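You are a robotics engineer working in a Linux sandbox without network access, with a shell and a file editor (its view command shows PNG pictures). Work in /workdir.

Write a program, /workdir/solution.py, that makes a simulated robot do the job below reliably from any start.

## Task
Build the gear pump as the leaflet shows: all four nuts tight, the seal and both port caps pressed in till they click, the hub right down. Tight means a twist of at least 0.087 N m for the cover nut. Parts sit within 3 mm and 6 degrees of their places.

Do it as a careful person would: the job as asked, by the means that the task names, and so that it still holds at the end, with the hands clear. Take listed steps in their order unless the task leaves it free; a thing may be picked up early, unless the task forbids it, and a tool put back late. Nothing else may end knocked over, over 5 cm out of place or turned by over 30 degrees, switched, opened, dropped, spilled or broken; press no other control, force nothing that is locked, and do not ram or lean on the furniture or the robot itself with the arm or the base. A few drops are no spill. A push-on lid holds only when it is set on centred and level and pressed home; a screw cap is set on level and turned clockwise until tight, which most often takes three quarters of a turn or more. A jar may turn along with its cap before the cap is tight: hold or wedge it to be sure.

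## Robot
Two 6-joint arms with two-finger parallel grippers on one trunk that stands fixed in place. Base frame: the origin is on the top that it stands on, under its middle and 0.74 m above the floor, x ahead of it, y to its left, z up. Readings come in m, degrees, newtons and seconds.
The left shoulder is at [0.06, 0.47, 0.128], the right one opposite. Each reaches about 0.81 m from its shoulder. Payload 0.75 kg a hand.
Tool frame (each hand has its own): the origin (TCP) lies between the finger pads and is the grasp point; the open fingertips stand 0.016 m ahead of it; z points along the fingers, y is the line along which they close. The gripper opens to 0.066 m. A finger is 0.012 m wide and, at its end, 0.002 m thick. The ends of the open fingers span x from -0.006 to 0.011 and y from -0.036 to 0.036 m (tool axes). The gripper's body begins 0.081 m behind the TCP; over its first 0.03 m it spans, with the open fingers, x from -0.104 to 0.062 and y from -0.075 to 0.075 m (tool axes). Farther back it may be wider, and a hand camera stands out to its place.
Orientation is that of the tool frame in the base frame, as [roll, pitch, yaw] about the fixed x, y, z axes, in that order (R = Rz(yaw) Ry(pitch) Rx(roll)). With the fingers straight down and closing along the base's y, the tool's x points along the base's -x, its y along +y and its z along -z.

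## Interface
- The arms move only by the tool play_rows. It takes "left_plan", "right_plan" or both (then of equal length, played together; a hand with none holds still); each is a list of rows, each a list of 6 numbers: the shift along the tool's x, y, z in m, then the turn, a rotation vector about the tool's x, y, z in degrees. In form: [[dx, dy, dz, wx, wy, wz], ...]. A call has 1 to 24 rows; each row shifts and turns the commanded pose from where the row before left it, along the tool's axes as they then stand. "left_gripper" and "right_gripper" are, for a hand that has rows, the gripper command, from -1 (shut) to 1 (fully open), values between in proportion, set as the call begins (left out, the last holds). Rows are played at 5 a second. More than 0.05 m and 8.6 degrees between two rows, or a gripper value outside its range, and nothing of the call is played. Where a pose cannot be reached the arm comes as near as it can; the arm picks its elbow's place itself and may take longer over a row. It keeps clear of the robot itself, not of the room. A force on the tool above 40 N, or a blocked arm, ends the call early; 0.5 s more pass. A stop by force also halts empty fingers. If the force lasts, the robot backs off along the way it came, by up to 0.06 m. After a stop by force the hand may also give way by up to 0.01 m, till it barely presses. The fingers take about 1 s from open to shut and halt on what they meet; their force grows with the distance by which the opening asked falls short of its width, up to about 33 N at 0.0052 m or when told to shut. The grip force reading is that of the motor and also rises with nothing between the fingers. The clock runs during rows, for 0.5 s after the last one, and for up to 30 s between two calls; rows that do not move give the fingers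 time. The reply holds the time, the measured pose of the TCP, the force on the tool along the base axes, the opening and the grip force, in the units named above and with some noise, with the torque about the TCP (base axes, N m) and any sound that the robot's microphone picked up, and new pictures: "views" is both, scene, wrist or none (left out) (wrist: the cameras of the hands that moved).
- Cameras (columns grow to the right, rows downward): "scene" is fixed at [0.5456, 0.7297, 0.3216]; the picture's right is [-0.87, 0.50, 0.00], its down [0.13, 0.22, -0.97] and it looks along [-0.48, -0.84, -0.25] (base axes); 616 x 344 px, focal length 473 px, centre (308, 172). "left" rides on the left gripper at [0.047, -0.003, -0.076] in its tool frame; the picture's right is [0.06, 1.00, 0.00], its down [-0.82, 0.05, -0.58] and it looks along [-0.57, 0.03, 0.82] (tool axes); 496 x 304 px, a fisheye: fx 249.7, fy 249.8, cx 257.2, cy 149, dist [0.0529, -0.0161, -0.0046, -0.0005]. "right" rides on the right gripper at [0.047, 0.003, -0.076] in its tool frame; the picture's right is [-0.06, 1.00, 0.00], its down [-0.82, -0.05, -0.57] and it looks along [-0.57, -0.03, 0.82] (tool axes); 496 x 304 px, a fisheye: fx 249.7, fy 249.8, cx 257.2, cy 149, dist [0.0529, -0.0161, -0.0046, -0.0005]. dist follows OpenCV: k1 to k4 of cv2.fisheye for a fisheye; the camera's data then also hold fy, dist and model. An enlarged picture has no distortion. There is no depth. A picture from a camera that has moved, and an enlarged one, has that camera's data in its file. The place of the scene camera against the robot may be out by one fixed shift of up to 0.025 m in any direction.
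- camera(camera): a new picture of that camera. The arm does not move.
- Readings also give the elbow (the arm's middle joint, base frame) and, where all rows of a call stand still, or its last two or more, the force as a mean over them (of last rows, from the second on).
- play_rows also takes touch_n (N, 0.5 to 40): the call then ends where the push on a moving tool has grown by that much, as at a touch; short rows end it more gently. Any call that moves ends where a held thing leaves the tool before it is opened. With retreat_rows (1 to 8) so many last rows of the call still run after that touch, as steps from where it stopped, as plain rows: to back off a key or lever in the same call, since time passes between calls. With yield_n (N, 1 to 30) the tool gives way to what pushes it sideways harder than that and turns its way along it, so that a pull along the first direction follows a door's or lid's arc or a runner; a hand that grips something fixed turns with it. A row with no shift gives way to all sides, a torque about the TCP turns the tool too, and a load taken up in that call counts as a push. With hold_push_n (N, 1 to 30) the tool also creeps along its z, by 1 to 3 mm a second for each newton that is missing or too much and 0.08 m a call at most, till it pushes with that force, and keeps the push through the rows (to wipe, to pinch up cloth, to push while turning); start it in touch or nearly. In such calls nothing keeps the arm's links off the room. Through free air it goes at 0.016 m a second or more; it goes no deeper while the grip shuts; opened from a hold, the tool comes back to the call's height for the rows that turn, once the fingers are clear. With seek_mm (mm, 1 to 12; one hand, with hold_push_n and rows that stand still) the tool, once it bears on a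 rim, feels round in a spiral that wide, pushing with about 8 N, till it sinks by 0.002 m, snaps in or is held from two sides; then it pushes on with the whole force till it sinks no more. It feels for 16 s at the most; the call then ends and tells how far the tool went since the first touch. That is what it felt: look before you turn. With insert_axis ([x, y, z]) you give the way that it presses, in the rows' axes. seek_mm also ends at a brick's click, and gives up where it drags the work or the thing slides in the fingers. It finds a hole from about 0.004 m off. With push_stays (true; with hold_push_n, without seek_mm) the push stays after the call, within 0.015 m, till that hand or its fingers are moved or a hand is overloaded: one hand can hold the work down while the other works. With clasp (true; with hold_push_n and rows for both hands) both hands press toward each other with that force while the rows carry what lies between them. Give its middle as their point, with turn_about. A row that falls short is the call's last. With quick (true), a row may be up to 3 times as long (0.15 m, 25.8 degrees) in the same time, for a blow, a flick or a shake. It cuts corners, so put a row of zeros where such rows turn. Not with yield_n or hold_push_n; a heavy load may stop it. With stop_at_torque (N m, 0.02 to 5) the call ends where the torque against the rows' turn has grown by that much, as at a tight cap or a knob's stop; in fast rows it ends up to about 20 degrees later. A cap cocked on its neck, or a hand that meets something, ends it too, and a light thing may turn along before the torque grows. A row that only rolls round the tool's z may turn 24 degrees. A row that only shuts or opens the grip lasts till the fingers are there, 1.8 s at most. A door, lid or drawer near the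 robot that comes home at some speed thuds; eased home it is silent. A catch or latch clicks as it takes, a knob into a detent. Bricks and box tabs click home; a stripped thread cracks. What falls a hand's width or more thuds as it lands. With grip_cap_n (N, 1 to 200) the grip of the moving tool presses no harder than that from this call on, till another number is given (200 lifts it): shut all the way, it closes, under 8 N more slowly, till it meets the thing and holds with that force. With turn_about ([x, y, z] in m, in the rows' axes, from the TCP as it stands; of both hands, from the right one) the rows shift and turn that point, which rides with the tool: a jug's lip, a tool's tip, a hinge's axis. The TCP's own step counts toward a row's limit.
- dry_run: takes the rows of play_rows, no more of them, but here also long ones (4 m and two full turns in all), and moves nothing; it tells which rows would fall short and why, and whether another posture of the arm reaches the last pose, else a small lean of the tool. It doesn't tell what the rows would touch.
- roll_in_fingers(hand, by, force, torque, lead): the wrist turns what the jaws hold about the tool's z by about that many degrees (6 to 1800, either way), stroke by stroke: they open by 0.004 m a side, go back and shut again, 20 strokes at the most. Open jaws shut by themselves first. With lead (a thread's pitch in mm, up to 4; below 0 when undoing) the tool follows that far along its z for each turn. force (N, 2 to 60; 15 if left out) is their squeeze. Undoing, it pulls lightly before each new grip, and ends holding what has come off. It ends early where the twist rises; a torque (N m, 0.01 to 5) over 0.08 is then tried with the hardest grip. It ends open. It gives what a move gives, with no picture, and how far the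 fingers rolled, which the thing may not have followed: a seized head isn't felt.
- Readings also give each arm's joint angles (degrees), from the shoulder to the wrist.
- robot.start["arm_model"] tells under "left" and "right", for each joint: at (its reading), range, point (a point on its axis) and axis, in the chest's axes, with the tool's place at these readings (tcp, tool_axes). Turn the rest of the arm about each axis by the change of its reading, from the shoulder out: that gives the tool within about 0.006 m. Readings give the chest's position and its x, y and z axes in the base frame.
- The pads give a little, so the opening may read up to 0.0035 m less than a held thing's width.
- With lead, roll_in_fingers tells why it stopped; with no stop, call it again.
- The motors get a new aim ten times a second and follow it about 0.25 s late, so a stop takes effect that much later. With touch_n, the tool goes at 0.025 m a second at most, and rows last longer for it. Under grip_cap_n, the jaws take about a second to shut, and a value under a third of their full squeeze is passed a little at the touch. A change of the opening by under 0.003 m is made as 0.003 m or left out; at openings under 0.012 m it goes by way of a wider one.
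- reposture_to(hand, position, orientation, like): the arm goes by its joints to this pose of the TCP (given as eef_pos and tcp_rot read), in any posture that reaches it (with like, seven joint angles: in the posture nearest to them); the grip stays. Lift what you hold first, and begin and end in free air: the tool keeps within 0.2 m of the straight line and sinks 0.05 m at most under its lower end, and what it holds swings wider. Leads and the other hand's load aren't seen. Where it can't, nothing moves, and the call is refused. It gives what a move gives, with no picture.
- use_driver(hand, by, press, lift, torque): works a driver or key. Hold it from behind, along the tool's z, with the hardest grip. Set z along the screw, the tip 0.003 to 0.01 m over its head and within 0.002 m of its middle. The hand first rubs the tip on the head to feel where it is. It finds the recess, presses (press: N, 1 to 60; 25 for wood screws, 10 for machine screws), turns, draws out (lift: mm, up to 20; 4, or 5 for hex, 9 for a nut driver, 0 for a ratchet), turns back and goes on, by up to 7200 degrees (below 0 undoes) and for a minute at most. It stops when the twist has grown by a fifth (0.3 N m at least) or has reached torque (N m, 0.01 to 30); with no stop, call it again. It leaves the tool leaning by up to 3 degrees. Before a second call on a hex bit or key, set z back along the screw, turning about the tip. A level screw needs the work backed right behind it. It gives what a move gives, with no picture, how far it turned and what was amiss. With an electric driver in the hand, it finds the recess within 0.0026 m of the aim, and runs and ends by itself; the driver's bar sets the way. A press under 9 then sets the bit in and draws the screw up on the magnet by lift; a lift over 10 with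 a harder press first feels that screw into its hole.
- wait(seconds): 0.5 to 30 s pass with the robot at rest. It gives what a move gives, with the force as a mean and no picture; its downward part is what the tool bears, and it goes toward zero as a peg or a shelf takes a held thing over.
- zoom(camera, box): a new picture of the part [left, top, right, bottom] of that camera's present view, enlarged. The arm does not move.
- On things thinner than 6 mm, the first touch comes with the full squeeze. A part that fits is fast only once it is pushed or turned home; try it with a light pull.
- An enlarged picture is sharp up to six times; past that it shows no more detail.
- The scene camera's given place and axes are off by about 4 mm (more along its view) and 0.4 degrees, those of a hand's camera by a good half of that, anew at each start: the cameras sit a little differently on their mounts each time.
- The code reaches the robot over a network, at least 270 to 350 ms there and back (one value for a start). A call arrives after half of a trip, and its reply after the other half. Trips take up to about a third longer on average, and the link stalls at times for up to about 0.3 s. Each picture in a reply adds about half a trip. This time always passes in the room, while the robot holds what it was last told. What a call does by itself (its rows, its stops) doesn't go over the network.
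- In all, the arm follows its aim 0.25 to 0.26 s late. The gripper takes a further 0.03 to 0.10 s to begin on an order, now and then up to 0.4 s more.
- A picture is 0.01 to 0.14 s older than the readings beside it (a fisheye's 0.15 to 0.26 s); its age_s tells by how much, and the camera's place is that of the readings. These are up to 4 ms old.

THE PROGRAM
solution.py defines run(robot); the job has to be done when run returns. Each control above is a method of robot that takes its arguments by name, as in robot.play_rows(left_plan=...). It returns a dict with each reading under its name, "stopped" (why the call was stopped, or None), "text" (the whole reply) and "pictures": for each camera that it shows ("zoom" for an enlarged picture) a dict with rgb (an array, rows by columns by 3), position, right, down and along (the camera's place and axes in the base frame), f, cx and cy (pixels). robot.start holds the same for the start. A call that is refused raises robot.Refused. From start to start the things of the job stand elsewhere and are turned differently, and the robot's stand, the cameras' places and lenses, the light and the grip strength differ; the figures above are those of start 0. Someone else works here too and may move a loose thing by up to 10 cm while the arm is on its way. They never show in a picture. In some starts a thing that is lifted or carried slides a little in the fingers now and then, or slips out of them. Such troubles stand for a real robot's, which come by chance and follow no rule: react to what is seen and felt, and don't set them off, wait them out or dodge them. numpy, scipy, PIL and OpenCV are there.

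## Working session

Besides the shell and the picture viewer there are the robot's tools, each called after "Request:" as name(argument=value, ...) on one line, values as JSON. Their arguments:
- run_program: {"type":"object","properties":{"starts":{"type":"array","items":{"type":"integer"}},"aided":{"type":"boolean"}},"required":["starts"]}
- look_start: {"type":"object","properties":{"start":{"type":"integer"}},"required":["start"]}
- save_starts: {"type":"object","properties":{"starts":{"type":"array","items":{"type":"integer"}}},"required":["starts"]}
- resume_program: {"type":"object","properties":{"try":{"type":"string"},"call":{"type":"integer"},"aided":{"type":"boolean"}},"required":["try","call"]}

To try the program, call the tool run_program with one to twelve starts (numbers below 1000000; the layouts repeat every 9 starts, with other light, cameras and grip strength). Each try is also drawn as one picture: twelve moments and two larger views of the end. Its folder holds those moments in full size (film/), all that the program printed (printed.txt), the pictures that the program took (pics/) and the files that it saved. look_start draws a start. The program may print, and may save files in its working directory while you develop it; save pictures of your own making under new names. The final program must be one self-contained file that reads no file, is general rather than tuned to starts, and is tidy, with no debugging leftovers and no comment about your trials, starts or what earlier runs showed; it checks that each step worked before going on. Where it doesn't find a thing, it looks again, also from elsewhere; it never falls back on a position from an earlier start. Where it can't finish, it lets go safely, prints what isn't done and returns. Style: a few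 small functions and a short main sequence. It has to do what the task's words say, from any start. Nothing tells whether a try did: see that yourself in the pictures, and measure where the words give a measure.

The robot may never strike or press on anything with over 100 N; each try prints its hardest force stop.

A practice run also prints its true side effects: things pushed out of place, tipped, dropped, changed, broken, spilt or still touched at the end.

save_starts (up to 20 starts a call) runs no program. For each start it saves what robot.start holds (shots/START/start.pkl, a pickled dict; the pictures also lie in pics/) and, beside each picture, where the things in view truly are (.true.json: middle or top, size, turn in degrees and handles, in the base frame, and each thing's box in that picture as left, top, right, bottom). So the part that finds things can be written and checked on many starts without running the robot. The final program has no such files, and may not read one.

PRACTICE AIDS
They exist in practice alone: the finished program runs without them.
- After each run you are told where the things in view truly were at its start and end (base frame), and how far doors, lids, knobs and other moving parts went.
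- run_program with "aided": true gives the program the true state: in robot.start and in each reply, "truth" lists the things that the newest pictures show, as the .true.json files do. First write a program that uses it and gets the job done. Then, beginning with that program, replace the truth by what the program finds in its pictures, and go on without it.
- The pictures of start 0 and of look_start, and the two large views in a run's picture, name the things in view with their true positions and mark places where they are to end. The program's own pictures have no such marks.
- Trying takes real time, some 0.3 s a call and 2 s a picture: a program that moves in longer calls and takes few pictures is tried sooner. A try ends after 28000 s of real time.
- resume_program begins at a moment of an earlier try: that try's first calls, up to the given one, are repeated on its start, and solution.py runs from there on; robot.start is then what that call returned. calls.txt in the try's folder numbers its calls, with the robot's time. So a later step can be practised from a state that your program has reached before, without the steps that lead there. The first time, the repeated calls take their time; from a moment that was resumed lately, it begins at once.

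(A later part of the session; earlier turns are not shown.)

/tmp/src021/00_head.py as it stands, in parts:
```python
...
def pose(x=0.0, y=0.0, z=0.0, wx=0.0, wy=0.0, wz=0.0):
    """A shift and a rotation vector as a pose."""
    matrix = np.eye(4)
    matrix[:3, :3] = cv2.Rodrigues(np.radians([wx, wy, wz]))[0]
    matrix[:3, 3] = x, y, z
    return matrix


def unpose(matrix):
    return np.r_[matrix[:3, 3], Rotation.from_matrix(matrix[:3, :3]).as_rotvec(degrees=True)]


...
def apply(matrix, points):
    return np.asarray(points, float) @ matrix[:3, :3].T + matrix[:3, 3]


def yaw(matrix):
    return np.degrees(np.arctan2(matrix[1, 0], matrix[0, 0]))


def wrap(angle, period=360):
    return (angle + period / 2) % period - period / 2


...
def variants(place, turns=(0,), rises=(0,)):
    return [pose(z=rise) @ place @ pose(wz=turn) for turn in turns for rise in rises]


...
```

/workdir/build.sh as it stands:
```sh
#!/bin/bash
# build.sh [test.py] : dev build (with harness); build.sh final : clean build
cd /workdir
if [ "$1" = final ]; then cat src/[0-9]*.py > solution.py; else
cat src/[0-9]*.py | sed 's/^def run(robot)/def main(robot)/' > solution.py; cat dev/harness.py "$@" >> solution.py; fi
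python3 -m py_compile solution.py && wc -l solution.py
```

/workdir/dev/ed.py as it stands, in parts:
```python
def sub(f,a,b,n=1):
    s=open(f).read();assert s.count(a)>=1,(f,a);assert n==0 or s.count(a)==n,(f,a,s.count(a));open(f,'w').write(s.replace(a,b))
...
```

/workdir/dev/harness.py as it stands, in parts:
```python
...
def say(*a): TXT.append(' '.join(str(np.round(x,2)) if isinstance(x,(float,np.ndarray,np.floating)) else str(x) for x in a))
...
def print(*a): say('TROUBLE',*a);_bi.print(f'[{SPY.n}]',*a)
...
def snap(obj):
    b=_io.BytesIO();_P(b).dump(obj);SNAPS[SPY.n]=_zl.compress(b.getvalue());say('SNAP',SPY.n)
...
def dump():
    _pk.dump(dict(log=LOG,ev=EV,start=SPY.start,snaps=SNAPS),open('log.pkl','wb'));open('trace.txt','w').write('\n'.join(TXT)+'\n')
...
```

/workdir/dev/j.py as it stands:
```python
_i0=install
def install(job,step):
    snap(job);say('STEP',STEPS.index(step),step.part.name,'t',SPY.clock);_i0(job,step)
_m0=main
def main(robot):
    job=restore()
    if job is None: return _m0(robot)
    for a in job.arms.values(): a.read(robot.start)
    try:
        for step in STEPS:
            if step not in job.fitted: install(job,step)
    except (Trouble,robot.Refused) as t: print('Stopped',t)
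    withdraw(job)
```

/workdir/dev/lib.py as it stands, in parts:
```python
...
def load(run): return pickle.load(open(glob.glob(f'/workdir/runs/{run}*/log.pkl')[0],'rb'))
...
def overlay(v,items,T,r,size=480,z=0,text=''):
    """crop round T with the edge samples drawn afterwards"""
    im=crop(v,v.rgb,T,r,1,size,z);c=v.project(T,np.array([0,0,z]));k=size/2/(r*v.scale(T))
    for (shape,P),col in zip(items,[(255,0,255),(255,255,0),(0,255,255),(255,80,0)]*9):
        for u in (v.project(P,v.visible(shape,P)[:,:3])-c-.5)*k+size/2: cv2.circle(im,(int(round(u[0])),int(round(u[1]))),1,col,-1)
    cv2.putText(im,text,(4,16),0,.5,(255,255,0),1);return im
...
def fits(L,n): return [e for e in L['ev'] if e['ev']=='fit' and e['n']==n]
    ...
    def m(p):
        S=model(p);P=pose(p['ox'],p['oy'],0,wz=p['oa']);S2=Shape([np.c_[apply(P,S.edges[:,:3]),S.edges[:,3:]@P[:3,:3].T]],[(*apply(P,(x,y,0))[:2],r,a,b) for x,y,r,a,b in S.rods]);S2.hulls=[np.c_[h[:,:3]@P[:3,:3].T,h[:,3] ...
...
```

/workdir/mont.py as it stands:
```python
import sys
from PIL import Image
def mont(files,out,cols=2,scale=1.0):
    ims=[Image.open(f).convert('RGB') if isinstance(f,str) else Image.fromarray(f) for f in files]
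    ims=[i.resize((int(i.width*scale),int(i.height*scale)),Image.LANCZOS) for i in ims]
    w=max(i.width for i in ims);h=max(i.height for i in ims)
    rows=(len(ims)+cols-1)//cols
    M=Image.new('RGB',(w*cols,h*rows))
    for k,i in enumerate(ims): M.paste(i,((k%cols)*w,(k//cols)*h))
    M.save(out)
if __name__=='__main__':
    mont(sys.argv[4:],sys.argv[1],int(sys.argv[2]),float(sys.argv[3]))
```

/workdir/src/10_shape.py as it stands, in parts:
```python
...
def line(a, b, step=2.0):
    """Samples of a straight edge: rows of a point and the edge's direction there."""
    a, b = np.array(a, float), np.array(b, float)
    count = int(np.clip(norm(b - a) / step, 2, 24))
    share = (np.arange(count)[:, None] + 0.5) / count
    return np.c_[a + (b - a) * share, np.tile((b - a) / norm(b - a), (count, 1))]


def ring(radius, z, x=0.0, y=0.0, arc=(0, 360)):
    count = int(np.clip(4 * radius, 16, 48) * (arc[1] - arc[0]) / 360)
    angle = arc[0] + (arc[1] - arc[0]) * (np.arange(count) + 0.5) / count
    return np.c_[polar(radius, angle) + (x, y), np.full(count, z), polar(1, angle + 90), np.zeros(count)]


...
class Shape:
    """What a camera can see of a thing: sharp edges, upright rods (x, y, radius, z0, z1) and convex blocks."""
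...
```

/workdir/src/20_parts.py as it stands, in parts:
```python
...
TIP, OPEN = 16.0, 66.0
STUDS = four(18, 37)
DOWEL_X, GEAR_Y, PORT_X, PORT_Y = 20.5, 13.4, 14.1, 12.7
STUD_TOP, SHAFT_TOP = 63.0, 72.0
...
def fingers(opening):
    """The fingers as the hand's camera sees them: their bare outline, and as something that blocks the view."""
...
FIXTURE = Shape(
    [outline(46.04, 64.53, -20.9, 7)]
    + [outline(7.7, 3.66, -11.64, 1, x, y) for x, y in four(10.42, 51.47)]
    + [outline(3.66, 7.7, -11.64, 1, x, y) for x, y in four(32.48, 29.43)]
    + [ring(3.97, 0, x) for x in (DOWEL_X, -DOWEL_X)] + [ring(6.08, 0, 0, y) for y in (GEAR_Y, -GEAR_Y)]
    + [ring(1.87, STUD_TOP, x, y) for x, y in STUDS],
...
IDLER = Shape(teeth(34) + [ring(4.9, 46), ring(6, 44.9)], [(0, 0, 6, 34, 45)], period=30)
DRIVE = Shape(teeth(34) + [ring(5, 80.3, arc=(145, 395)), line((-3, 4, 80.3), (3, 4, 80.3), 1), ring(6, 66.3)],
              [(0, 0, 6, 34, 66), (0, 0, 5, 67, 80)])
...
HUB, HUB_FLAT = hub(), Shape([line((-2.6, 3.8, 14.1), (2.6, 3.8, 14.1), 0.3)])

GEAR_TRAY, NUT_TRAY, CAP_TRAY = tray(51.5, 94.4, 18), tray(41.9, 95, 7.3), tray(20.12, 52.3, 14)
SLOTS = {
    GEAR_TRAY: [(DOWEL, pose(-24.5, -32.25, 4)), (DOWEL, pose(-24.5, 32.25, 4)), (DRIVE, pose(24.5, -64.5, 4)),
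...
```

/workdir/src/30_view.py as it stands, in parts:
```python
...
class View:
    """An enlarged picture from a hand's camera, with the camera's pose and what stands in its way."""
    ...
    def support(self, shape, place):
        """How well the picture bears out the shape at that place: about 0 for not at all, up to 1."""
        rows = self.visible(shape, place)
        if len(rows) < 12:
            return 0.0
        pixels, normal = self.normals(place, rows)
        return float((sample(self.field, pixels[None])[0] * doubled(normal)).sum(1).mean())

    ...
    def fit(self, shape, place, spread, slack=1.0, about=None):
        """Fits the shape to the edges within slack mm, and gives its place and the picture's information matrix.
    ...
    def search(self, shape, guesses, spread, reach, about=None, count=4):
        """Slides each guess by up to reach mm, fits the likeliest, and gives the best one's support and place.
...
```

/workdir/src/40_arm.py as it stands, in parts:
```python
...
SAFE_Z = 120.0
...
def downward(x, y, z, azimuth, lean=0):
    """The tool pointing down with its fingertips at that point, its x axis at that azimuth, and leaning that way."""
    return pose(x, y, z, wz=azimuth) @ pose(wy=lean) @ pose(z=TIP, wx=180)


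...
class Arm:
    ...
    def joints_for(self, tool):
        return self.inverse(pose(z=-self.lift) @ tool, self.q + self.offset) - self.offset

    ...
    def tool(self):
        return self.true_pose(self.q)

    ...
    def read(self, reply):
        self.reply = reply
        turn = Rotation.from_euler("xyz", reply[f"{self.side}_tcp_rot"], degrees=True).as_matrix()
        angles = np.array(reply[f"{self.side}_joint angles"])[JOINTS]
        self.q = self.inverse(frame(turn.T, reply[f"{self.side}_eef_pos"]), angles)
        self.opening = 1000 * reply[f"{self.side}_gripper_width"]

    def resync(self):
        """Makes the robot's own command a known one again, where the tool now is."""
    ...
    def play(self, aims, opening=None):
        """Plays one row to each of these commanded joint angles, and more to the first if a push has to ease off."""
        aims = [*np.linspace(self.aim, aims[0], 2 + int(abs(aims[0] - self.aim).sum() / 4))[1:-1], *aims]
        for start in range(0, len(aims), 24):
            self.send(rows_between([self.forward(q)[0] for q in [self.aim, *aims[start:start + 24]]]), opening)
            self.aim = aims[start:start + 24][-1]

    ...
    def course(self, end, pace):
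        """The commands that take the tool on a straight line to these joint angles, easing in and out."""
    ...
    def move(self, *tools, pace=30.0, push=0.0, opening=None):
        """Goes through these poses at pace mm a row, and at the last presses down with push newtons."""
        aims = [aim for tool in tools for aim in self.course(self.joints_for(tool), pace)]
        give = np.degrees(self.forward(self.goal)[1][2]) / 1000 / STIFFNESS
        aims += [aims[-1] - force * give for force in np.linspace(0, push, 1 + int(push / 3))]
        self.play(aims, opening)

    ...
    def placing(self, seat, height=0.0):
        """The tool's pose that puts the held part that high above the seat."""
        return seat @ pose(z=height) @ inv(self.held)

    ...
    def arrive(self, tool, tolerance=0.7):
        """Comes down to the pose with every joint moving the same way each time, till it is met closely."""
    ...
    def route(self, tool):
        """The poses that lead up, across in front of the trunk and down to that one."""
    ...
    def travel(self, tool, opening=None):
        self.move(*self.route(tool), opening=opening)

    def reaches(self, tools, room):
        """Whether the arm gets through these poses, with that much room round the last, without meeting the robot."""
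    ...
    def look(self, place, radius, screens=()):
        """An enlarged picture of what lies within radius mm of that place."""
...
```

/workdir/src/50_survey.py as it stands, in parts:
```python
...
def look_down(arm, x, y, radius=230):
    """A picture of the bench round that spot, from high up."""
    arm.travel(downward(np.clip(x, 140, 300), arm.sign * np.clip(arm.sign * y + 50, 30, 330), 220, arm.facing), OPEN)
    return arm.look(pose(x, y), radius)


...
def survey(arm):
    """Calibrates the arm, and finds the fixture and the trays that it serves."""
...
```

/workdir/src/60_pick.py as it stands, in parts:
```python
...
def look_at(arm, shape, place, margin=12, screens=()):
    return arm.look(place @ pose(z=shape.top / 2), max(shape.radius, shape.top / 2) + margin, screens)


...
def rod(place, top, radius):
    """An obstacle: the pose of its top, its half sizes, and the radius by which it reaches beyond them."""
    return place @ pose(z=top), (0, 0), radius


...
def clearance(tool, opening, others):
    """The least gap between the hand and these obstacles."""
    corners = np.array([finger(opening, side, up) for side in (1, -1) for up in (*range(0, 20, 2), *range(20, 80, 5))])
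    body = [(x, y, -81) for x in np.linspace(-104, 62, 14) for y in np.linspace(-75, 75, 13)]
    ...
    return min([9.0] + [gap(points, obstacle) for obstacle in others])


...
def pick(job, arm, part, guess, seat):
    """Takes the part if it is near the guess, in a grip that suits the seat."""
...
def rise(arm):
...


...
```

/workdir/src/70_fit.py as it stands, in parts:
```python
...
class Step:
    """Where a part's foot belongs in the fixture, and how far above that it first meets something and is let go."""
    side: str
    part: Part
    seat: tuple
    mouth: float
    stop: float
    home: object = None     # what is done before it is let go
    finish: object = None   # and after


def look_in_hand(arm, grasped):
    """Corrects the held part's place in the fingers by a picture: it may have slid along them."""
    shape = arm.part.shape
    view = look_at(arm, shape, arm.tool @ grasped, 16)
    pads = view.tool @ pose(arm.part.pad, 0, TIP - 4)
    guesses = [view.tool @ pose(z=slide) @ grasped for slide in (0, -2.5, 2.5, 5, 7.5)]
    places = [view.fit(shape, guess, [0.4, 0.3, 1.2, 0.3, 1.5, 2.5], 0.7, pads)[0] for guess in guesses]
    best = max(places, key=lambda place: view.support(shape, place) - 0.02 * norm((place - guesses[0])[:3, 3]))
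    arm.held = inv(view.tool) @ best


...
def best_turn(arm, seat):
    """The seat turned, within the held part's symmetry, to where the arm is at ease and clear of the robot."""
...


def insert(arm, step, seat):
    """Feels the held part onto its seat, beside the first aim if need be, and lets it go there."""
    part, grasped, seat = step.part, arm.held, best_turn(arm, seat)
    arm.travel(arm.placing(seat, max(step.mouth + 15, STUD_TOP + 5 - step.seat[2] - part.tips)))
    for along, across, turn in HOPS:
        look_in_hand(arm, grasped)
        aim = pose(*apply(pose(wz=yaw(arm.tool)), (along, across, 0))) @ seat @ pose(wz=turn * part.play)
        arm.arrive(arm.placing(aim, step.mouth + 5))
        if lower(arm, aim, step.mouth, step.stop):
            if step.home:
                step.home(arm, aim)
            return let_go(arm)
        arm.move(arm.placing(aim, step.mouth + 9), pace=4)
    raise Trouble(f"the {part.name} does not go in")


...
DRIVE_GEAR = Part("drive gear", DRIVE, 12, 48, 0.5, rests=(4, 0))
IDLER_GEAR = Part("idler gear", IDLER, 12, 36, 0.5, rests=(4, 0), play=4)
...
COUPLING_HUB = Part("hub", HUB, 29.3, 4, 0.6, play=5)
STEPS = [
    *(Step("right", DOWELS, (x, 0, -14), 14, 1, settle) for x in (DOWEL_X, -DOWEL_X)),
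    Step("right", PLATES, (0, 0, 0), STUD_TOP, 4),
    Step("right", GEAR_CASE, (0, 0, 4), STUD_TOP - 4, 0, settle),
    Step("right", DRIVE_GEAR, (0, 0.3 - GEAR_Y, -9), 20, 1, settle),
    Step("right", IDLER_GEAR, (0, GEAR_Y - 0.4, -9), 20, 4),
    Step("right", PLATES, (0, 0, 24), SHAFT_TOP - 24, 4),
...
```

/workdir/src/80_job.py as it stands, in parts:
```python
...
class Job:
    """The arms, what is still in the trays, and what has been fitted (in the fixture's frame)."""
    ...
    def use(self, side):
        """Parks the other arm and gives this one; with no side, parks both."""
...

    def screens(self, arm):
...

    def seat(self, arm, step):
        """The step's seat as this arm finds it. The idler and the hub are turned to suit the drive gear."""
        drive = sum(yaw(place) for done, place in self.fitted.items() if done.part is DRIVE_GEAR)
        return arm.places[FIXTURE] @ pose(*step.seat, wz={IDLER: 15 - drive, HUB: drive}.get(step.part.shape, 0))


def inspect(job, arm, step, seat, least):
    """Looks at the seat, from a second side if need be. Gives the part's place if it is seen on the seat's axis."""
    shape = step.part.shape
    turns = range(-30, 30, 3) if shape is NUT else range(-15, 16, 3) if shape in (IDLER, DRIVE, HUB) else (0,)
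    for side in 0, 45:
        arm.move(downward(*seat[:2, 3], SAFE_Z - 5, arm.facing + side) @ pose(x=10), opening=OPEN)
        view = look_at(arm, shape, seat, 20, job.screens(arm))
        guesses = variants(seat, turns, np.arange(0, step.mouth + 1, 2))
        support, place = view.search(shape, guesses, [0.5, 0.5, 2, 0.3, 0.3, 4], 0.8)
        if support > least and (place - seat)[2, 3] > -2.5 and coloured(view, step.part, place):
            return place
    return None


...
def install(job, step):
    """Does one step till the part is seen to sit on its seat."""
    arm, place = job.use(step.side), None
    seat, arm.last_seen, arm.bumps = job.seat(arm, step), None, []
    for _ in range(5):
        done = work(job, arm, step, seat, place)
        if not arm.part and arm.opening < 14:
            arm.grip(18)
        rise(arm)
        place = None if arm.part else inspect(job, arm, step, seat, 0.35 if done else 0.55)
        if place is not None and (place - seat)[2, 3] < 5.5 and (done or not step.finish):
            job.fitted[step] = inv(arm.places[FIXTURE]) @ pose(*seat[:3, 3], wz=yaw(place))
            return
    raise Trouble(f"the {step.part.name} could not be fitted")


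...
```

```bash
cd /workdir/dev && cat > t51.py <<'E'
from lib import *
import re
for f in sorted(glob.glob('/workdir/runs/02[3-9]*/trace.txt')):
    T=open(f).read()
    if 'slipped out' not in T: continue
    L=load(f.split('/')[-2]);R={e['n']:e for e in L['log']}
    lines=T.split('\n')
    for i,l in enumerate(lines):
        if 'TROUBLE' in l and 'slipped out' in l:
            n=max(int(m[1]) for x in lines[max(0,i-4):i] for m in [re.match(r'\s+#? ?(\d+) ',x)] if m)
            name=re.search(r'the ([a-z ]+) slipped',l)[1].split()[-1]
            pk=[x for x in lines[:i] if 'PICK' in x and 'True' in x]
            print(f.split('/')[-2],n,name,'pick no',len(pk))
            for k in range(n-3,n+3):
                e=R.get(k)
                if e and 'r' in e and e['r'].get('truth') and e['call']!='dry_run':
                    r=e['r'];side='left' if 'left arm' in l else 'right'
                    print('    ',k,e['call'],r['clock'],np.round(np.array(r[side+'_eef_pos'])*1000),[(np.round(np.array(x['centre'])*1000).astype(int).tolist(),x['tilt']) for x in r['truth'] if name in x['name'] and 'tray' not in x['name'] and 'nut' not in x['name']][:4])
E
python3 t51.py | cut -c1-220
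```

```text
025_start3 114 plate pick no 2Traceback (most recent call last):
  File "/workdir/dev/t51.py", line 18, in <module>
    print('    ',k,e['call'],r['clock'],np.round(np.array(r[side+'_eef_pos'])*1000),[(np.round(np.array(x['centre'])*1000).astype(int).tolist(),x['tilt']) for x in r['truth'] if name in x['name'] and 'tray' not in x['name'] and 'nut' not in x['name']][:4])
                             ~^^^^^^^^^
KeyError: 'clock'
```

```bash
cd /workdir/dev && nproc && cat > t52.py <<'E'
from lib import *
import re,multiprocessing as mp
PARTS={s.part.shape:s.part for s in STEPS}
def job(run):
    cv2.setNumThreads(1)
    L=load(run);T=open(f'/workdir/runs/{run}/trace.txt').read().split('\n');R={e['n']:e for e in L['log']}
    ns=[int(re.search(r'fit@(\d+)',T[i-1])[1]) for i,l in enumerate(T) if l.startswith('  HAND')]
    out=[]
    for n in ns:
        e=next(e for e in L['ev'] if e['ev']=='look' and e['n']==n)
        v=View(R[n]['r']['pictures']['zoom'],e['q'],fingers(e['opening'])[1],[]);v.camera,v.tool=e['camera'],e['tool']
        f=fits(L,n)[0];shape=globals()[f['shape']];part=PARTS[shape];grasped=inv(v.tool)@f['guess']
        pads=pose(part.pad,0,TIP-4);res=[]
        for slide in (0,-2.5,2.5,5,7.5):
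            for swing in (0,-5,5,-10,10,-15,15):
                g=v.tool@pose(z=slide)@pads@pose(wy=swing)@inv(pads)@grasped
                p=v.fit(shape,g,[0.4,0.3,1.2,0.3,1.5,2.5],0.7,v.tool@pads)[0]
                u=unpose(inv(v.tool@pads)@p@inv(grasped)@pads)
                res.append((slide,swing,v.support(shape,p),u,np.degrees(np.arccos(p[2,2])),norm((p-f['guess'])[:3,3]),apply(p,(0,0,shape.top/2))))
        tcp=np.array(R[n]['r'].get(e['side']+'_eef_pos',v.tool[:3,3]/1000))*1000
        tr=[x for x in R[n]['r'].get('truth',[]) if 'centre' in x and part.name.split()[-1] in x['name'] and x['centre'][2]>0.05]
        tr=min(tr,key=lambda x:norm(np.array(x['centre'])*1000-apply(f['guess'],(0,0,shape.top/2))),default=None)
        out.append(dict(run=run,n=n,shape=f['shape'],res=res,tilt=tr and tr['tilt'],centre=tr and np.array(tr['centre'])*1000))
    return out
runs=[d.split('/')[-1] for d in sorted(glob.glob('/workdir/runs/02[89]_*'))]
with mp.Pool(int(sys.argv[1])) as p: O=sum(p.map(job,runs,1),[])
pickle.dump(O,open('/tmp/hand.pkl','wb'));print(len(O))
E
export OMP_NUM_THREADS=1 OPENBLAS_NUM_THREADS=1; time python3 t52.py $(nproc)
```

```text
2
573
real	3m23.317s
user	3m19.645s
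sys	0m1.440s
```

```bash
cd /workdir/dev && cat > t53.py <<'E'
from lib import *
O=pickle.load(open('/tmp/hand.pkl','rb'))
k=float(sys.argv[1])
from collections import defaultdict
S=defaultdict(list)
for o in O:
    old=max((r for r in o['res'] if r[1]==0),key=lambda r:r[2]-0.02*r[5])
    new=max(o['res'],key=lambda r:r[2]-0.02*abs(r[3][2])-k*abs(r[3][4]))
    S[o['shape']].append(old[2])
    if o['tilt'] is None: continue
    if abs(new[4]-old[4])>1.5 or abs(new[4]-o['tilt'])>2.5:
        print(o['run'][-3:],o['n'],o['shape'],'true',o['tilt'],'old %.2f t%.1f'%(old[2],old[4]),'new %.2f t%.1f'%(new[2],new[4]),np.round(new[3][[0,2,4,5]],1),'BAD' if abs(new[4]-o['tilt'])>3 else '')
for s,v in S.items(): print(s,len(v),np.round(np.percentile(v,[0,10,50,90]),2))
E
python3 t53.py 0.006
```

```text
200 298 WASHER true 0 old 0.82 t2.1 new 0.79 t0.1 [ 0.4 -0.1  0.2  0. ] 
200 341 WASHER true 6 old 0.76 t0.3 new 0.76 t0.3 [-0.2  2.8  0.2 -0. ] BAD
200 364 WASHER true 0 old 0.81 t2.2 new 0.83 t4.2 [-0.5  1.  -4.4 -0. ] BAD
201 334 WASHER true 1 old 0.77 t1.9 new 0.79 t3.5 [-0.2  0.9 -3.6 -0.2] 
201 385 WASHER true 0 old 0.77 t1.4 new 0.80 t3.9 [-0.4  1.1 -4.3 -0.2] BAD
201 412 NUT true 180 old 0.68 t0.5 new 0.68 t0.5 [ 0.   0.  -0.7 -0.8] BAD
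202 321 WASHER true 0 old 0.85 t1.5 new 0.87 t3.0 [-0.1 -0.3 -2.9 -0.1] BAD
203 328 WASHER true 1 old 0.77 t1.3 new 0.88 t5.5 [ 0.2 -0.2 -5.2 -0. ] BAD
203 704 NUT true 1 old 0.69 t0.7 new 0.72 t2.4 [-0.1  0.6  2.2 -1.3] 
204 340 WASHER true 0 old 0.77 t2.4 new 0.77 t3.5 [-0.1  1.1 -3.6 -0.1] BAD
204 363 WASHER true 0 old 0.75 t2.7 new 0.75 t2.7 [-0.3  1.5 -2.7  0. ] 
204 390 WASHER true 0 old 0.76 t1.1 new 0.80 t3.8 [-0.7  0.8 -4.  -0. ] BAD
204 503 NUT true 0 old 0.71 t0.3 new 0.75 t2.5 [-0.2  0.9  2.5  0.5] 
205 299 WASHER true 0 old 0.77 t2.3 new 0.80 t6.0 [ 0.   0.8 -5.6  0.1] BAD
205 322 WASHER true 0 old 0.81 t2.1 new 0.85 t4.6 [-0.4  1.2 -4.7  0. ] BAD
205 367 WASHER true 0 old 0.86 t2.9 new 0.85 t0.8 [ 0.6 -0.6 -0.8  0. ] 
206 400 WASHER true 2 old 0.75 t0.0 new 0.80 t3.6 [-0.7  1.8 -5.3 -0. ] 
206 425 NUT true 0 old 0.73 t1.1 new 0.74 t4.0 [-0.1  0.1 -3.8  0.3] BAD
207 353 WASHER true 0 old 0.81 t1.6 new 0.82 t2.8 [-0.2  0.1 -2.8 -0.1] 
208 335 WASHER true 0 old 0.69 t1.0 new 0.76 t5.5 [ 0.4  0.5 -5.4  0. ] BAD
208 398 WASHER true 1 old 0.77 t1.9 new 0.78 t4.7 [ 0.5 -0.  -4.7 -0.1] BAD
208 514 NUT true 180 old 0.69 t1.0 new 0.69 t1.0 [-0.3  0.1 -1.3 -0. ] BAD
208 692 NUT true 180 old 0.64 t0.8 new 0.64 t0.8 [-0.1  1.  -0.8  0.1] BAD
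209 364 WASHER true 0 old 0.78 t0.3 new 0.82 t3.7 [-0.7  0.9 -3.5 -0. ] BAD
209 369 WASHER true 0 old 0.77 t0.9 new 0.81 t3.1 [-0.7  0.9 -3.5  0. ] BAD
210 313 WASHER true 0 old 0.78 t0.0 new 0.84 t4.6 [ 0.3 -0.6 -4.7  0.1] BAD
210 409 NUT true 180 old 0.76 t1.6 new 0.76 t1.6 [ 0.5 -1.2 -1.4  0. ] BAD
210 686 NUT true 0 old 0.66 t1.7 new 0.67 t4.3 [-0.  -0.1 -4.5 -0. ] BAD
211 330 WASHER true 0 old 0.82 t1.3 new 0.86 t4.0 [-0.6  0.7 -4.1  0. ] BAD
211 427 NUT true 0 old 0.66 t0.5 new 0.69 t3.3 [ 0.2 -1.   3.4 -1. ] BAD
300 314 WASHER true 5 old 0.80 t1.6 new 0.80 t1.6 [-0.7  0.8  0.4  0. ] BAD
300 410 NUT true 179 old 0.72 t0.3 new 0.72 t0.3 [ 0.1  0.2 -0.8 -0.4] BAD
300 855 SEAL true 6 old 0.77 t3.2 new 0.77 t3.2 [-0.   0.4 -4.1  0.2] 
301 375 WASHER true 0 old 0.71 t0.9 new 0.73 t2.9 [-0.1  0.2 -2.7 -0.2] 
301 881 HUB true 15 old 0.28 t0.1 new 0.72 t14.0 [ 0.3  4.9 17.1  4.6] 
301 886 HUB true 14 old 0.30 t2.3 new 0.71 t13.7 [ 0.3  4.9 16.5  4.5] 
301 890 HUB true 17 old 0.28 t0.2 new 0.70 t16.2 [ 0.2  5.  16.5  4.5] 
301 896 HUB true 16 old 0.30 t0.3 new 0.72 t15.8 [ 0.3  4.9 16.1  4.4] 
301 900 HUB true 16 old 0.25 t0.1 new 0.71 t15.5 [ 0.2  4.9 15.8  4.7] 
301 906 HUB true 16 old 0.18 t2.6 new 0.69 t15.6 [ 0.2  5.  15.7  4.5] 
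302 467 WASHER true 180 old 0.75 t1.2 new 0.75 t1.2 [-0.4  0.3 -0.9  0.7] BAD
302 472 WASHER true 160 old 0.24 t1.6 new 0.53 t19.4 [-0.4 -1.  18.2  1.9] BAD
302 496 WASHER true 0 old 0.75 t1.0 new 0.81 t4.0 [-0.7  0.9 -4.1 -0. ] BAD
302 604 NUT true 0 old 0.73 t0.4 new 0.75 t3.2 [ 0.2 -0.  -3.6 -0.3] BAD
303 369 WASHER true 8 old 0.87 t4.0 new 0.87 t4.0 [-0.8  1.4  3.6  0. ] BAD
303 393 NUT true 0 old 0.75 t0.9 new 0.76 t3.1 [-0.1  0.3 -3.2 -0.1] BAD
303 675 NUT true 0 old 0.74 t0.2 new 0.78 t3.4 [-0.   0.9  2.5 -0.2] BAD
304 365 WASHER true 4 old 0.78 t1.3 new 0.78 t1.3 [-0.3  0.7 -0.2  0. ] 
304 430 WASHER true 1 old 0.81 t1.5 new 0.83 t3.6 [-0.6  1.1 -3.6  0. ] 
304 438 WASHER true 2 old 0.77 t0.2 new 0.81 t1.9 [-0.6  1.1 -3.6 -0. ] 
304 890 SEAL true 1 old 0.76 t2.2 new 0.82 t4.2 [-1.1  2.6 -4.9  0.2] BAD
305 290 WASHER true 0 old 0.76 t1.9 new 0.80 t5.2 [ 0.2 -0.3 -5.2  0.1] BAD
305 310 WASHER true 2 old 0.80 t0.2 new 0.85 t4.9 [ 0.3  0.3 -5.   0.2] 
305 331 WASHER true 0 old 0.81 t1.2 new 0.86 t4.8 [ 0.5 -0.1 -4.9  0. ] BAD
305 355 WASHER true 1 old 0.82 t1.0 new 0.89 t5.1 [ 0.5 -0.1 -4.9 -0.2] BAD
307 321 WASHER true 2 old 0.76 t0.5 new 0.77 t2.5 [-0.2 -0.1 -2.4 -0.3] 
307 366 WASHER true 0 old 0.78 t1.3 new 0.82 t3.7 [-0.5  1.2 -3.8  0. ] BAD
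307 492 NUT true 179 old 0.73 t0.7 new 0.73 t0.7 [ 0.1 -0.   0.1 -0.1] BAD
307 499 NUT true 180 old 0.75 t0.3 new 0.75 t0.3 [0.  0.  0.1 0.1] BAD
308 314 WASHER true 0 old 0.73 t1.4 new 0.76 t3.4 [-0.2  0.9 -3.4 -0.1] BAD
308 388 WASHER true 0 old 0.77 t2.0 new 0.75 t0.1 [ 0.5 -0.5 -0.2  0. ] 
308 839 SEAL true 2 old 0.79 t2.3 new 0.85 t5.3 [-0.8  2.6 -5.5 -0.3] BAD
309 219 IDLER true 9 old 0.42 t1.4 new 0.78 t10.8 [ 0.3 -0.5 10.7 -2.4] 
309 223 IDLER true 10 old 0.35 t1.0 new 0.71 t11.2 [ 0.3 -0.6 12.5 -2.8] 
309 229 IDLER true 12 old 0.37 t1.6 new 0.67 t12.7 [ 0.4 -0.7 12.8 -3. ] 
309 234 IDLER true 11 old 0.37 t0.2 new 0.71 t12.3 [ 0.5 -0.9 14.  -3. ] 
309 239 IDLER true 11 old 0.31 t2.2 new 0.46 t11.8 [ 0.2 -0.5 13.   1.3] 
309 248 IDLER true 11 old 0.30 t1.5 new 0.52 t11.1 [ 0.1 -0.7 10.1  1.2] 
309 252 IDLER true 11 old 0.36 t0.6 new 0.49 t10.4 [-0.1 -0.6 10.8  1.8] 
309 259 IDLER true 8 old 0.34 t0.3 new 0.52 t6.6 [-0.2 -0.6  7.3  0.1] 
309 264 IDLER true 9 old 0.28 t0.5 new 0.51 t9.2 [-0.  -0.7  9.7  0.7] 
309 271 IDLER true 9 old 0.31 t0.1 new 0.52 t11.3 [ 0.3 -0.8 12.2 -0.1] 
309 278 IDLER true 9 old 0.30 t0.5 new 0.48 t7.2 [-0.2 -0.7  7.8  0.3] 
309 284 IDLER true 8 old 0.33 t1.4 new 0.52 t6.4 [-0.2 -0.6  7.8  0.3] 
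309 289 IDLER true 9 old 0.38 t5.2 new 0.53 t7.9 [-0.2 -0.6  7.8  0.3] 
309 326 PLATE true 11 old 0.43 t2.4 new 0.86 t10.3 [ 0.3 -0.1 10.  -1.3] 
309 421 WASHER true 0 old 0.76 t1.7 new 0.81 t5.2 [-0.8  1.9 -5.2  0.1] BAD
309 494 NUT true 180 old 0.66 t1.3 new 0.66 t1.3 [-0.4  0.3 -1.3 -1.4] BAD
310 306 WASHER true 5 old 0.71 t1.9 new 0.71 t1.9 [-0.6  1.4  1.1 -0.1] BAD
310 359 WASHER true 1 old 0.74 t0.2 new 0.78 t2.7 [-0.6  1.3 -3.2 -0.1] 
310 369 WASHER true 1 old 0.73 t0.3 new 0.79 t2.5 [-0.6  1.4 -3.2 -0.1] 
310 465 NUT true 1 old 0.59 t0.9 new 0.67 t3.8 [-0.   0.8  3.   0.1] 
310 1001 SEAL true 0 old 0.77 t2.2 new 0.81 t3.9 [-1.1  2.6 -4.6 -0.1] BAD
311 213 IDLER true 10 old 0.34 t0.8 new 0.56 t9.9 [ 0.2 -0.5  9.7 -2.3] 
311 220 IDLER true 12 old 0.30 t0.6 new 0.52 t11.0 [-0.1  0.1 11.6  1. ] 
311 229 IDLER true 15 old 0.41 t0.9 new 0.50 t13.3 [-0.2 -0.1 13.5  1.7] 
311 238 IDLER true 19 old 0.26 t1.2 new 0.46 t16.5 [-0.3 -0.1 18.3 -0. ] 
311 247 IDLER true 15 old 0.35 t0.1 new 0.44 t13.0 [-0.4 -0.5 13.7  0.4] 
311 256 IDLER true 15 old 0.40 t0.5 new 0.51 t15.0 [-0.3 -0.6 16.   1.3] 
311 262 IDLER true 13 old 0.38 t0.4 new 0.53 t13.4 [-0.2 -0.7 15.   1.7] 
311 271 IDLER true 12 old 0.40 t0.6 new 0.50 t11.6 [-0.4 -0.9 12.8  1.6] 
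311 278 IDLER true 13 old 0.37 t0.5 new 0.49 t12.2 [-0.5 -0.8 12.8  1.6] 
311 283 IDLER true 13 old 0.38 t0.7 new 0.49 t12.3 [-0.5 -0.8 13.1  1.5] 
311 290 IDLER true 13 old 0.39 t0.4 new 0.53 t13.8 [-0.2 -1.  15.2  1.5] 
311 299 IDLER true 8 old 0.28 t0.1 new 0.50 t7.9 [-0.4 -1.5  8.5  0.6] 
311 308 IDLER true 5 old 0.37 t1.4 new 0.46 t8.6 [0.3 0.5 8.5 0.4] BAD
311 312 IDLER true 8 old 0.29 t0.4 new 0.47 t8.8 [-0.2  1.   9.9 -0.1] 
311 320 IDLER true 8 old 0.30 t0.8 new 0.49 t7.7 [-0.3  0.9  7.7 -0. ] 
311 325 IDLER true 10 old 0.31 t2.4 new 0.47 t10.0 [ 0.1  0.1 10.5  0.6] 
311 334 IDLER true 8 old 0.26 t2.0 new 0.51 t9.8 [-0.6 -2.9  7.6 -0.3] 
311 342 IDLER true 5 old 0.29 t1.9 new 0.47 t7.0 [-0.6 -2.9  6.2 -0.2] 
311 482 WASHER true 3 old 0.73 t0.8 new 0.80 t2.4 [-0.7  1.4 -3.   0.1] 
311 505 WASHER true 1 old 0.76 t1.1 new 0.79 t3.5 [-0.6  1.  -4.  -0.2] 
311 822 NUT true 1 old 0.65 t0.7 new 0.68 t4.1 [-0.4  0.7 -4.3 -1. ] BAD
DOWEL 52 [0.62 0.73 0.78 0.84]
PLATE 51 [0.43 0.86 0.89 0.91]
CASE 26 [0.9  0.92 0.94 0.96]
DRIVE 25 [0.51 0.56 0.63 0.68]
IDLER 54 [0.26 0.29 0.4  0.7 ]
COVER 25 [0.87 0.88 0.92 0.93]
WASHER 123 [0.24 0.73 0.77 0.82]
NUT 115 [0.59 0.66 0.72 0.76]
RED_CAP 23 [0.45 0.48 0.54 0.58]
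BLUE_CAP 23 [0.46 0.49 0.53 0.56]
SEAL 22 [0.65 0.69 0.74 0.77]
HUB 34 [0.18 0.28 0.79 0.83]
```

```bash
cd /workdir/dev && cat > t54.py <<'E'
from lib import *
import re
FLAT=Shape([line((-3,4,80.3),(3,4,80.3),0.4),ring(5,80.3,arc=(145,395))])
ims=[]
for d in sorted(glob.glob('/workdir/runs/029_*')):
    run=d.split('/')[-1];T=open(d+'/trace.txt').read().split('\n')
    ns=[int(re.search(r'@(\d+)',T[i-1])[1]) for i,l in enumerate(T) if l.startswith('CHECK seal')]
    if not ns: continue
    n=ns[-1];L=load(run);R={e['n']:e for e in L['log']};e=next(e for e in L['ev'] if e['ev']=='look' and e['n']==n)
    scr=[(globals()[s],p) for s,p in e['screens']]
    v=View(R[n]['r']['pictures']['zoom'],e['q'],fingers(e['opening'])[1],[(s,p) for s,p in scr if s is not DRIVE]);v.camera,v.tool=e['camera'],e['tool']
    base=scr[0][1];seat=next(p for s,p in scr if s is DRIVE)
    tr=next(x for x in R[n]['r']['truth'] if x['name']=='drive gear')
    o=[]
    for S in FLAT,DRIVE:
        sup,p=v.search(S,variants(seat,range(-48,49,4)),[.5,.5,.5,.3,.3,4],1.6,count=8)
        o.append((round(sup,2),round(yaw(inv(base)@p),1)))
    sup,p=v.search(FLAT,variants(seat,range(-48,49,4)),[.5,.5,.5,.3,.3,4],1.6,count=8)
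    print(run,n,'true',tr['yaw']-90,'kept',round(yaw(inv(base)@seat),1),o)
    ims.append(overlay(v,[(FLAT,p)],p,14,300,80))
mont(ims,'/tmp/a.png',6)
E
python3 t54.py
```

```text
029_start300 873 true 0.0 kept -0.2 [(0.77, np.float64(-0.2)), (0.75, np.float64(15.7))]
029_start301 853 true -1.0 kept -0.5 [(0.74, np.float64(-4.7)), (0.79, np.float64(14.7))]
029_start302 945 true -1.0 kept -0.5 [(0.8, np.float64(0.7)), (0.75, np.float64(-2.1))]
029_start303 837 true 0.0 kept -0.8 [(0.81, np.float64(0.5)), (0.78, np.float64(0.5))]
029_start304 909 true 0.0 kept -0.3 [(0.84, np.float64(-2.1)), (0.77, np.float64(-1.5))]
029_start305 811 true 0.0 kept -0.1 [(0.89, np.float64(-2.3)), (0.82, np.float64(-0.3))]
029_start307 859 true 0.0 kept -0.1 [(0.81, np.float64(-0.2)), (0.75, np.float64(-2.5))]
029_start308 860 true 1.0 kept -0.0 [(0.78, np.float64(1.3)), (0.82, np.float64(0.7))]
029_start309 962 true 13.0 kept -0.3 [(0.86, np.float64(12.5)), (0.79, np.float64(9.5))]
029_start310 1020 true -1.0 kept -0.4 [(0.72, np.float64(-0.1)), (0.68, np.float64(10.3))]
029_start311 1001 true 13.0 kept -0.7 [(0.82, np.float64(11.1)), (0.8, np.float64(8.6))]
```

```bash
cd /workdir/dev && cat ed.py && cp -r ../src /tmp/src_029 && grep -n "moved(" ../src/* | head; python3 - <<'E'
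from ed import *
sub(F,'''    home: object = None     # what is done before it is let go
    finish: object = None   # and after
''','''    home: object = None     # what is done before it is let go
    finish: object = None   # and after
    hover: float = 5.0      # how far above the mouth it has room to be lined up
''')
sub(F,'''    """Corrects the held part's place in the fingers by a picture: it may have slid along them."""
    shape = arm.part.shape
    view = look_at(arm, shape, arm.tool @ grasped, 16)
    pads = view.tool @ pose(arm.part.pad, 0, TIP - 4)
    guesses = [view.tool @ pose(z=slide) @ grasped for slide in (0, -2.5, 2.5, 5, 7.5)]
    places = [view.fit(shape, guess, [0.4, 0.3, 1.2, 0.3, 1.5, 2.5], 0.7, pads)[0] for guess in guesses]
    best = max(places, key=lambda place: view.support(shape, place) - 0.02 * norm((place - guesses[0])[:3, 3]))
    arm.held = inv(view.tool) @ best
''','''    """Corrects the held part's place in the fingers by a picture: it may have slid or swung between them."""
    shape, pads, fits = arm.part.shape, pose(arm.part.pad, 0, TIP - 4), []
    view = look_at(arm, shape, arm.tool @ grasped, 16)
    for swing in 0, -6, 6, -11, 11, -16, 16:
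        for slide in 0, -2.5, 2.5, 5, 7.5:
            guess = view.tool @ pads @ pose(z=slide, wy=swing) @ inv(pads) @ grasped
            place = view.fit(shape, guess, [0.4, 0.3, 1.2, 0.3, 1.5, 2.5], 0.7, view.tool @ pads)[0]
            shift = norm((inv(view.tool) @ place @ inv(grasped) @ pads - pads)[:3, 3])
            fits.append((view.support(shape, place) - 0.02 * shift - 0.12 * (swing != 0), place))
    arm.held = inv(view.tool) @ max(fits, key=first)[1]
''')
sub(F,'''    arm.travel(arm.placing(seat, max(step.mouth + 15, STUD_TOP + 5 - step.seat[2] - part.tips)))
''','''    hover = step.mouth + step.hover
    arm.travel(arm.placing(seat, max(hover + 10, STUD_TOP + 5 - step.seat[2] - part.tips)))
''')
sub(F,"arm.arrive(arm.placing(aim, step.mouth + 5))","arm.arrive(arm.placing(aim, hover))")
sub(F,"arm.move(arm.placing(aim, step.mouth + 9), pace=4)","arm.move(arm.placing(aim, hover + 4), pace=4)")
sub(F,"(0, 0.3 - GEAR_Y, -9), 20, 1, settle)","(0, 0.3 - GEAR_Y, -9), 20, 1, settle, hover=13)")
sub(F,"(0, GEAR_Y - 0.4, -9), 20, 4)","(0, GEAR_Y - 0.4, -9), 20, 4, hover=13)")
sub(T,'''
GEAR_TRAY, NUT_TRAY''','''SHAFT_END = Shape([line((-3, 4, 14), (3, 4, 14), 0.4), ring(5, 14, arc=(145, 395))])

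GEAR_TRAY, NUT_TRAY''')
sub(J,'''
    def seat(self, arm, step):
        """The step's seat as this arm finds it. The idler and the hub are turned to suit the drive gear."""
        drive = sum(yaw(place) for done, place in self.fitted.items() if done.part is DRIVE_GEAR)
        return arm.places[FIXTURE] @ pose(*step.seat, wz={IDLER: 15 - drive, HUB: drive}.get(step.part.shape, 0))

''','''

def look_over(arm, shape, seat, side=0, screens=()):
    arm.travel(downward(*seat[:2, 3], SAFE_Z - 5, arm.facing + side) @ pose(x=10), OPEN)
    return look_at(arm, shape, seat, 20, screens)


def find_seat(job, arm, step):
    """The step's seat as this arm finds it. The idler is turned to mesh with the drive gear, the hub to meet its flat."""
    seat = arm.places[FIXTURE] @ pose(*step.seat)
    if step.part is IDLER_GEAR:
        return seat @ pose(wz=15 - next(yaw(place) for done, place in job.fitted.items() if done.part is DRIVE_GEAR))
    if step.part is COUPLING_HUB:
        guesses = variants(seat, range(-48, 49, 4))
        _, end = look_over(arm, SHAFT_END, seat).search(SHAFT_END, guesses, [0.5, 0.5, 0.5, 0.3, 0.3, 4], 1.6, count=8)
        return pose(*seat[:3, 3], wz=yaw(end))
    return seat

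''')
sub(J,'''        arm.move(downward(*seat[:2, 3], SAFE_Z - 5, arm.facing + side) @ pose(x=10), opening=OPEN)
        view = look_at(arm, shape, seat, 20, job.screens(arm))
''','''        view = look_over(arm, shape, seat, side, job.screens(arm))
''')
sub(J,"job.seat(arm, step), None, []","find_seat(job, arm, step), None, []")
E
cd .. && ./build.sh dev/j.py
```

```text
def sub(f,a,b,n=1):
    s=open(f).read();assert s.count(a)>=1,(f,a);assert n==0 or s.count(a)==n,(f,a,s.count(a));open(f,'w').write(s.replace(a,b))
H,S,T,V,A,U,P,F,J=['/workdir/src/'+x+'.py' for x in '00_head 10_shape 20_parts 30_view 40_arm 50_survey 60_pick 70_fit 80_job'.split()]
../src/10_shape.py:28:def moved(place, rows):
1376 solution.py
```

```bash
cd /workdir && cat > dev/k.py <<'E'
def things(robot,names):
    r=robot.camera(camera='right')
    return [x for x in r['truth'] if 'centre' in x and any(n in x['name'] for n in names) and 'tray' not in x['name']]
def main(robot):
    job=Job(robot);arm=job.use('right');survey(arm);snap(job)
    rng=np.random.default_rng(int(abs(robot.start['pictures']['right']['position'][0])*1e6))
    for i in 0,1,4,5,18,16:
        step=STEPS[i];arm.last_seen=None;seat=arm.places[FIXTURE]@pose(*step.seat);say('STEP',i,step.part.name)
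        try:
            tray_shape,slot=job.slots[step.part.shape].pop(0)
            if not pick(job,arm,step.part,arm.places[tray_shape]@slot,seat): continue
            tool=arm.placing(best_turn(arm,seat),80)
            tool=pose(x=rng.uniform(0,120),y=-60)@tool
            aims=[a for t in arm.route(tool) for a in arm.course(arm.joints_for(t),30)]
            k=int(rng.integers(4,len(aims)-2));arm.play(aims[:k]);arm.part=None;say('DROP at',arm.tool[:3,3]);arm.play(aims[k:k+3],40);arm.resync();rise(arm)
        except Trouble as t: print(t);arm.part=None
    snap(job)
    look_down(arm,140,-140)
    T=things(robot,['dowel','gear','seal','cap'])
    for x in T:
        say('TRUE',x)
        if 'case' in x['name'] or abs(x['tilt'])<20: continue
        c=np.array(x['centre'])*1000
        if c[2]<-50 or not (-30<c[0]<380 and -420<c[1]<100): continue
        look_down(arm,*(c[:2]+rng.uniform(-40,40,2)),75)
        for az,lean in ((x['yaw']+rng.choice([0,180]),-30),(x['yaw'],-12)):
            az=arm.facing+wrap(az-arm.facing,180)
            tool=downward(c[0],c[1],max(c[2]+30,45),az,lean)
            if clearance(tool,OPEN,[rod(arm.places[FIXTURE]@pose(a,b),STUD_TOP,4) for a,b in STUDS])>5 and arm.reaches(arm.route(tool),5):
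                try: arm.travel(tool,OPEN);arm.look(pose(*c),70)
                except Trouble as t: print(t)
E
./build.sh dev/k.py
```

```text
1394 solution.py
```

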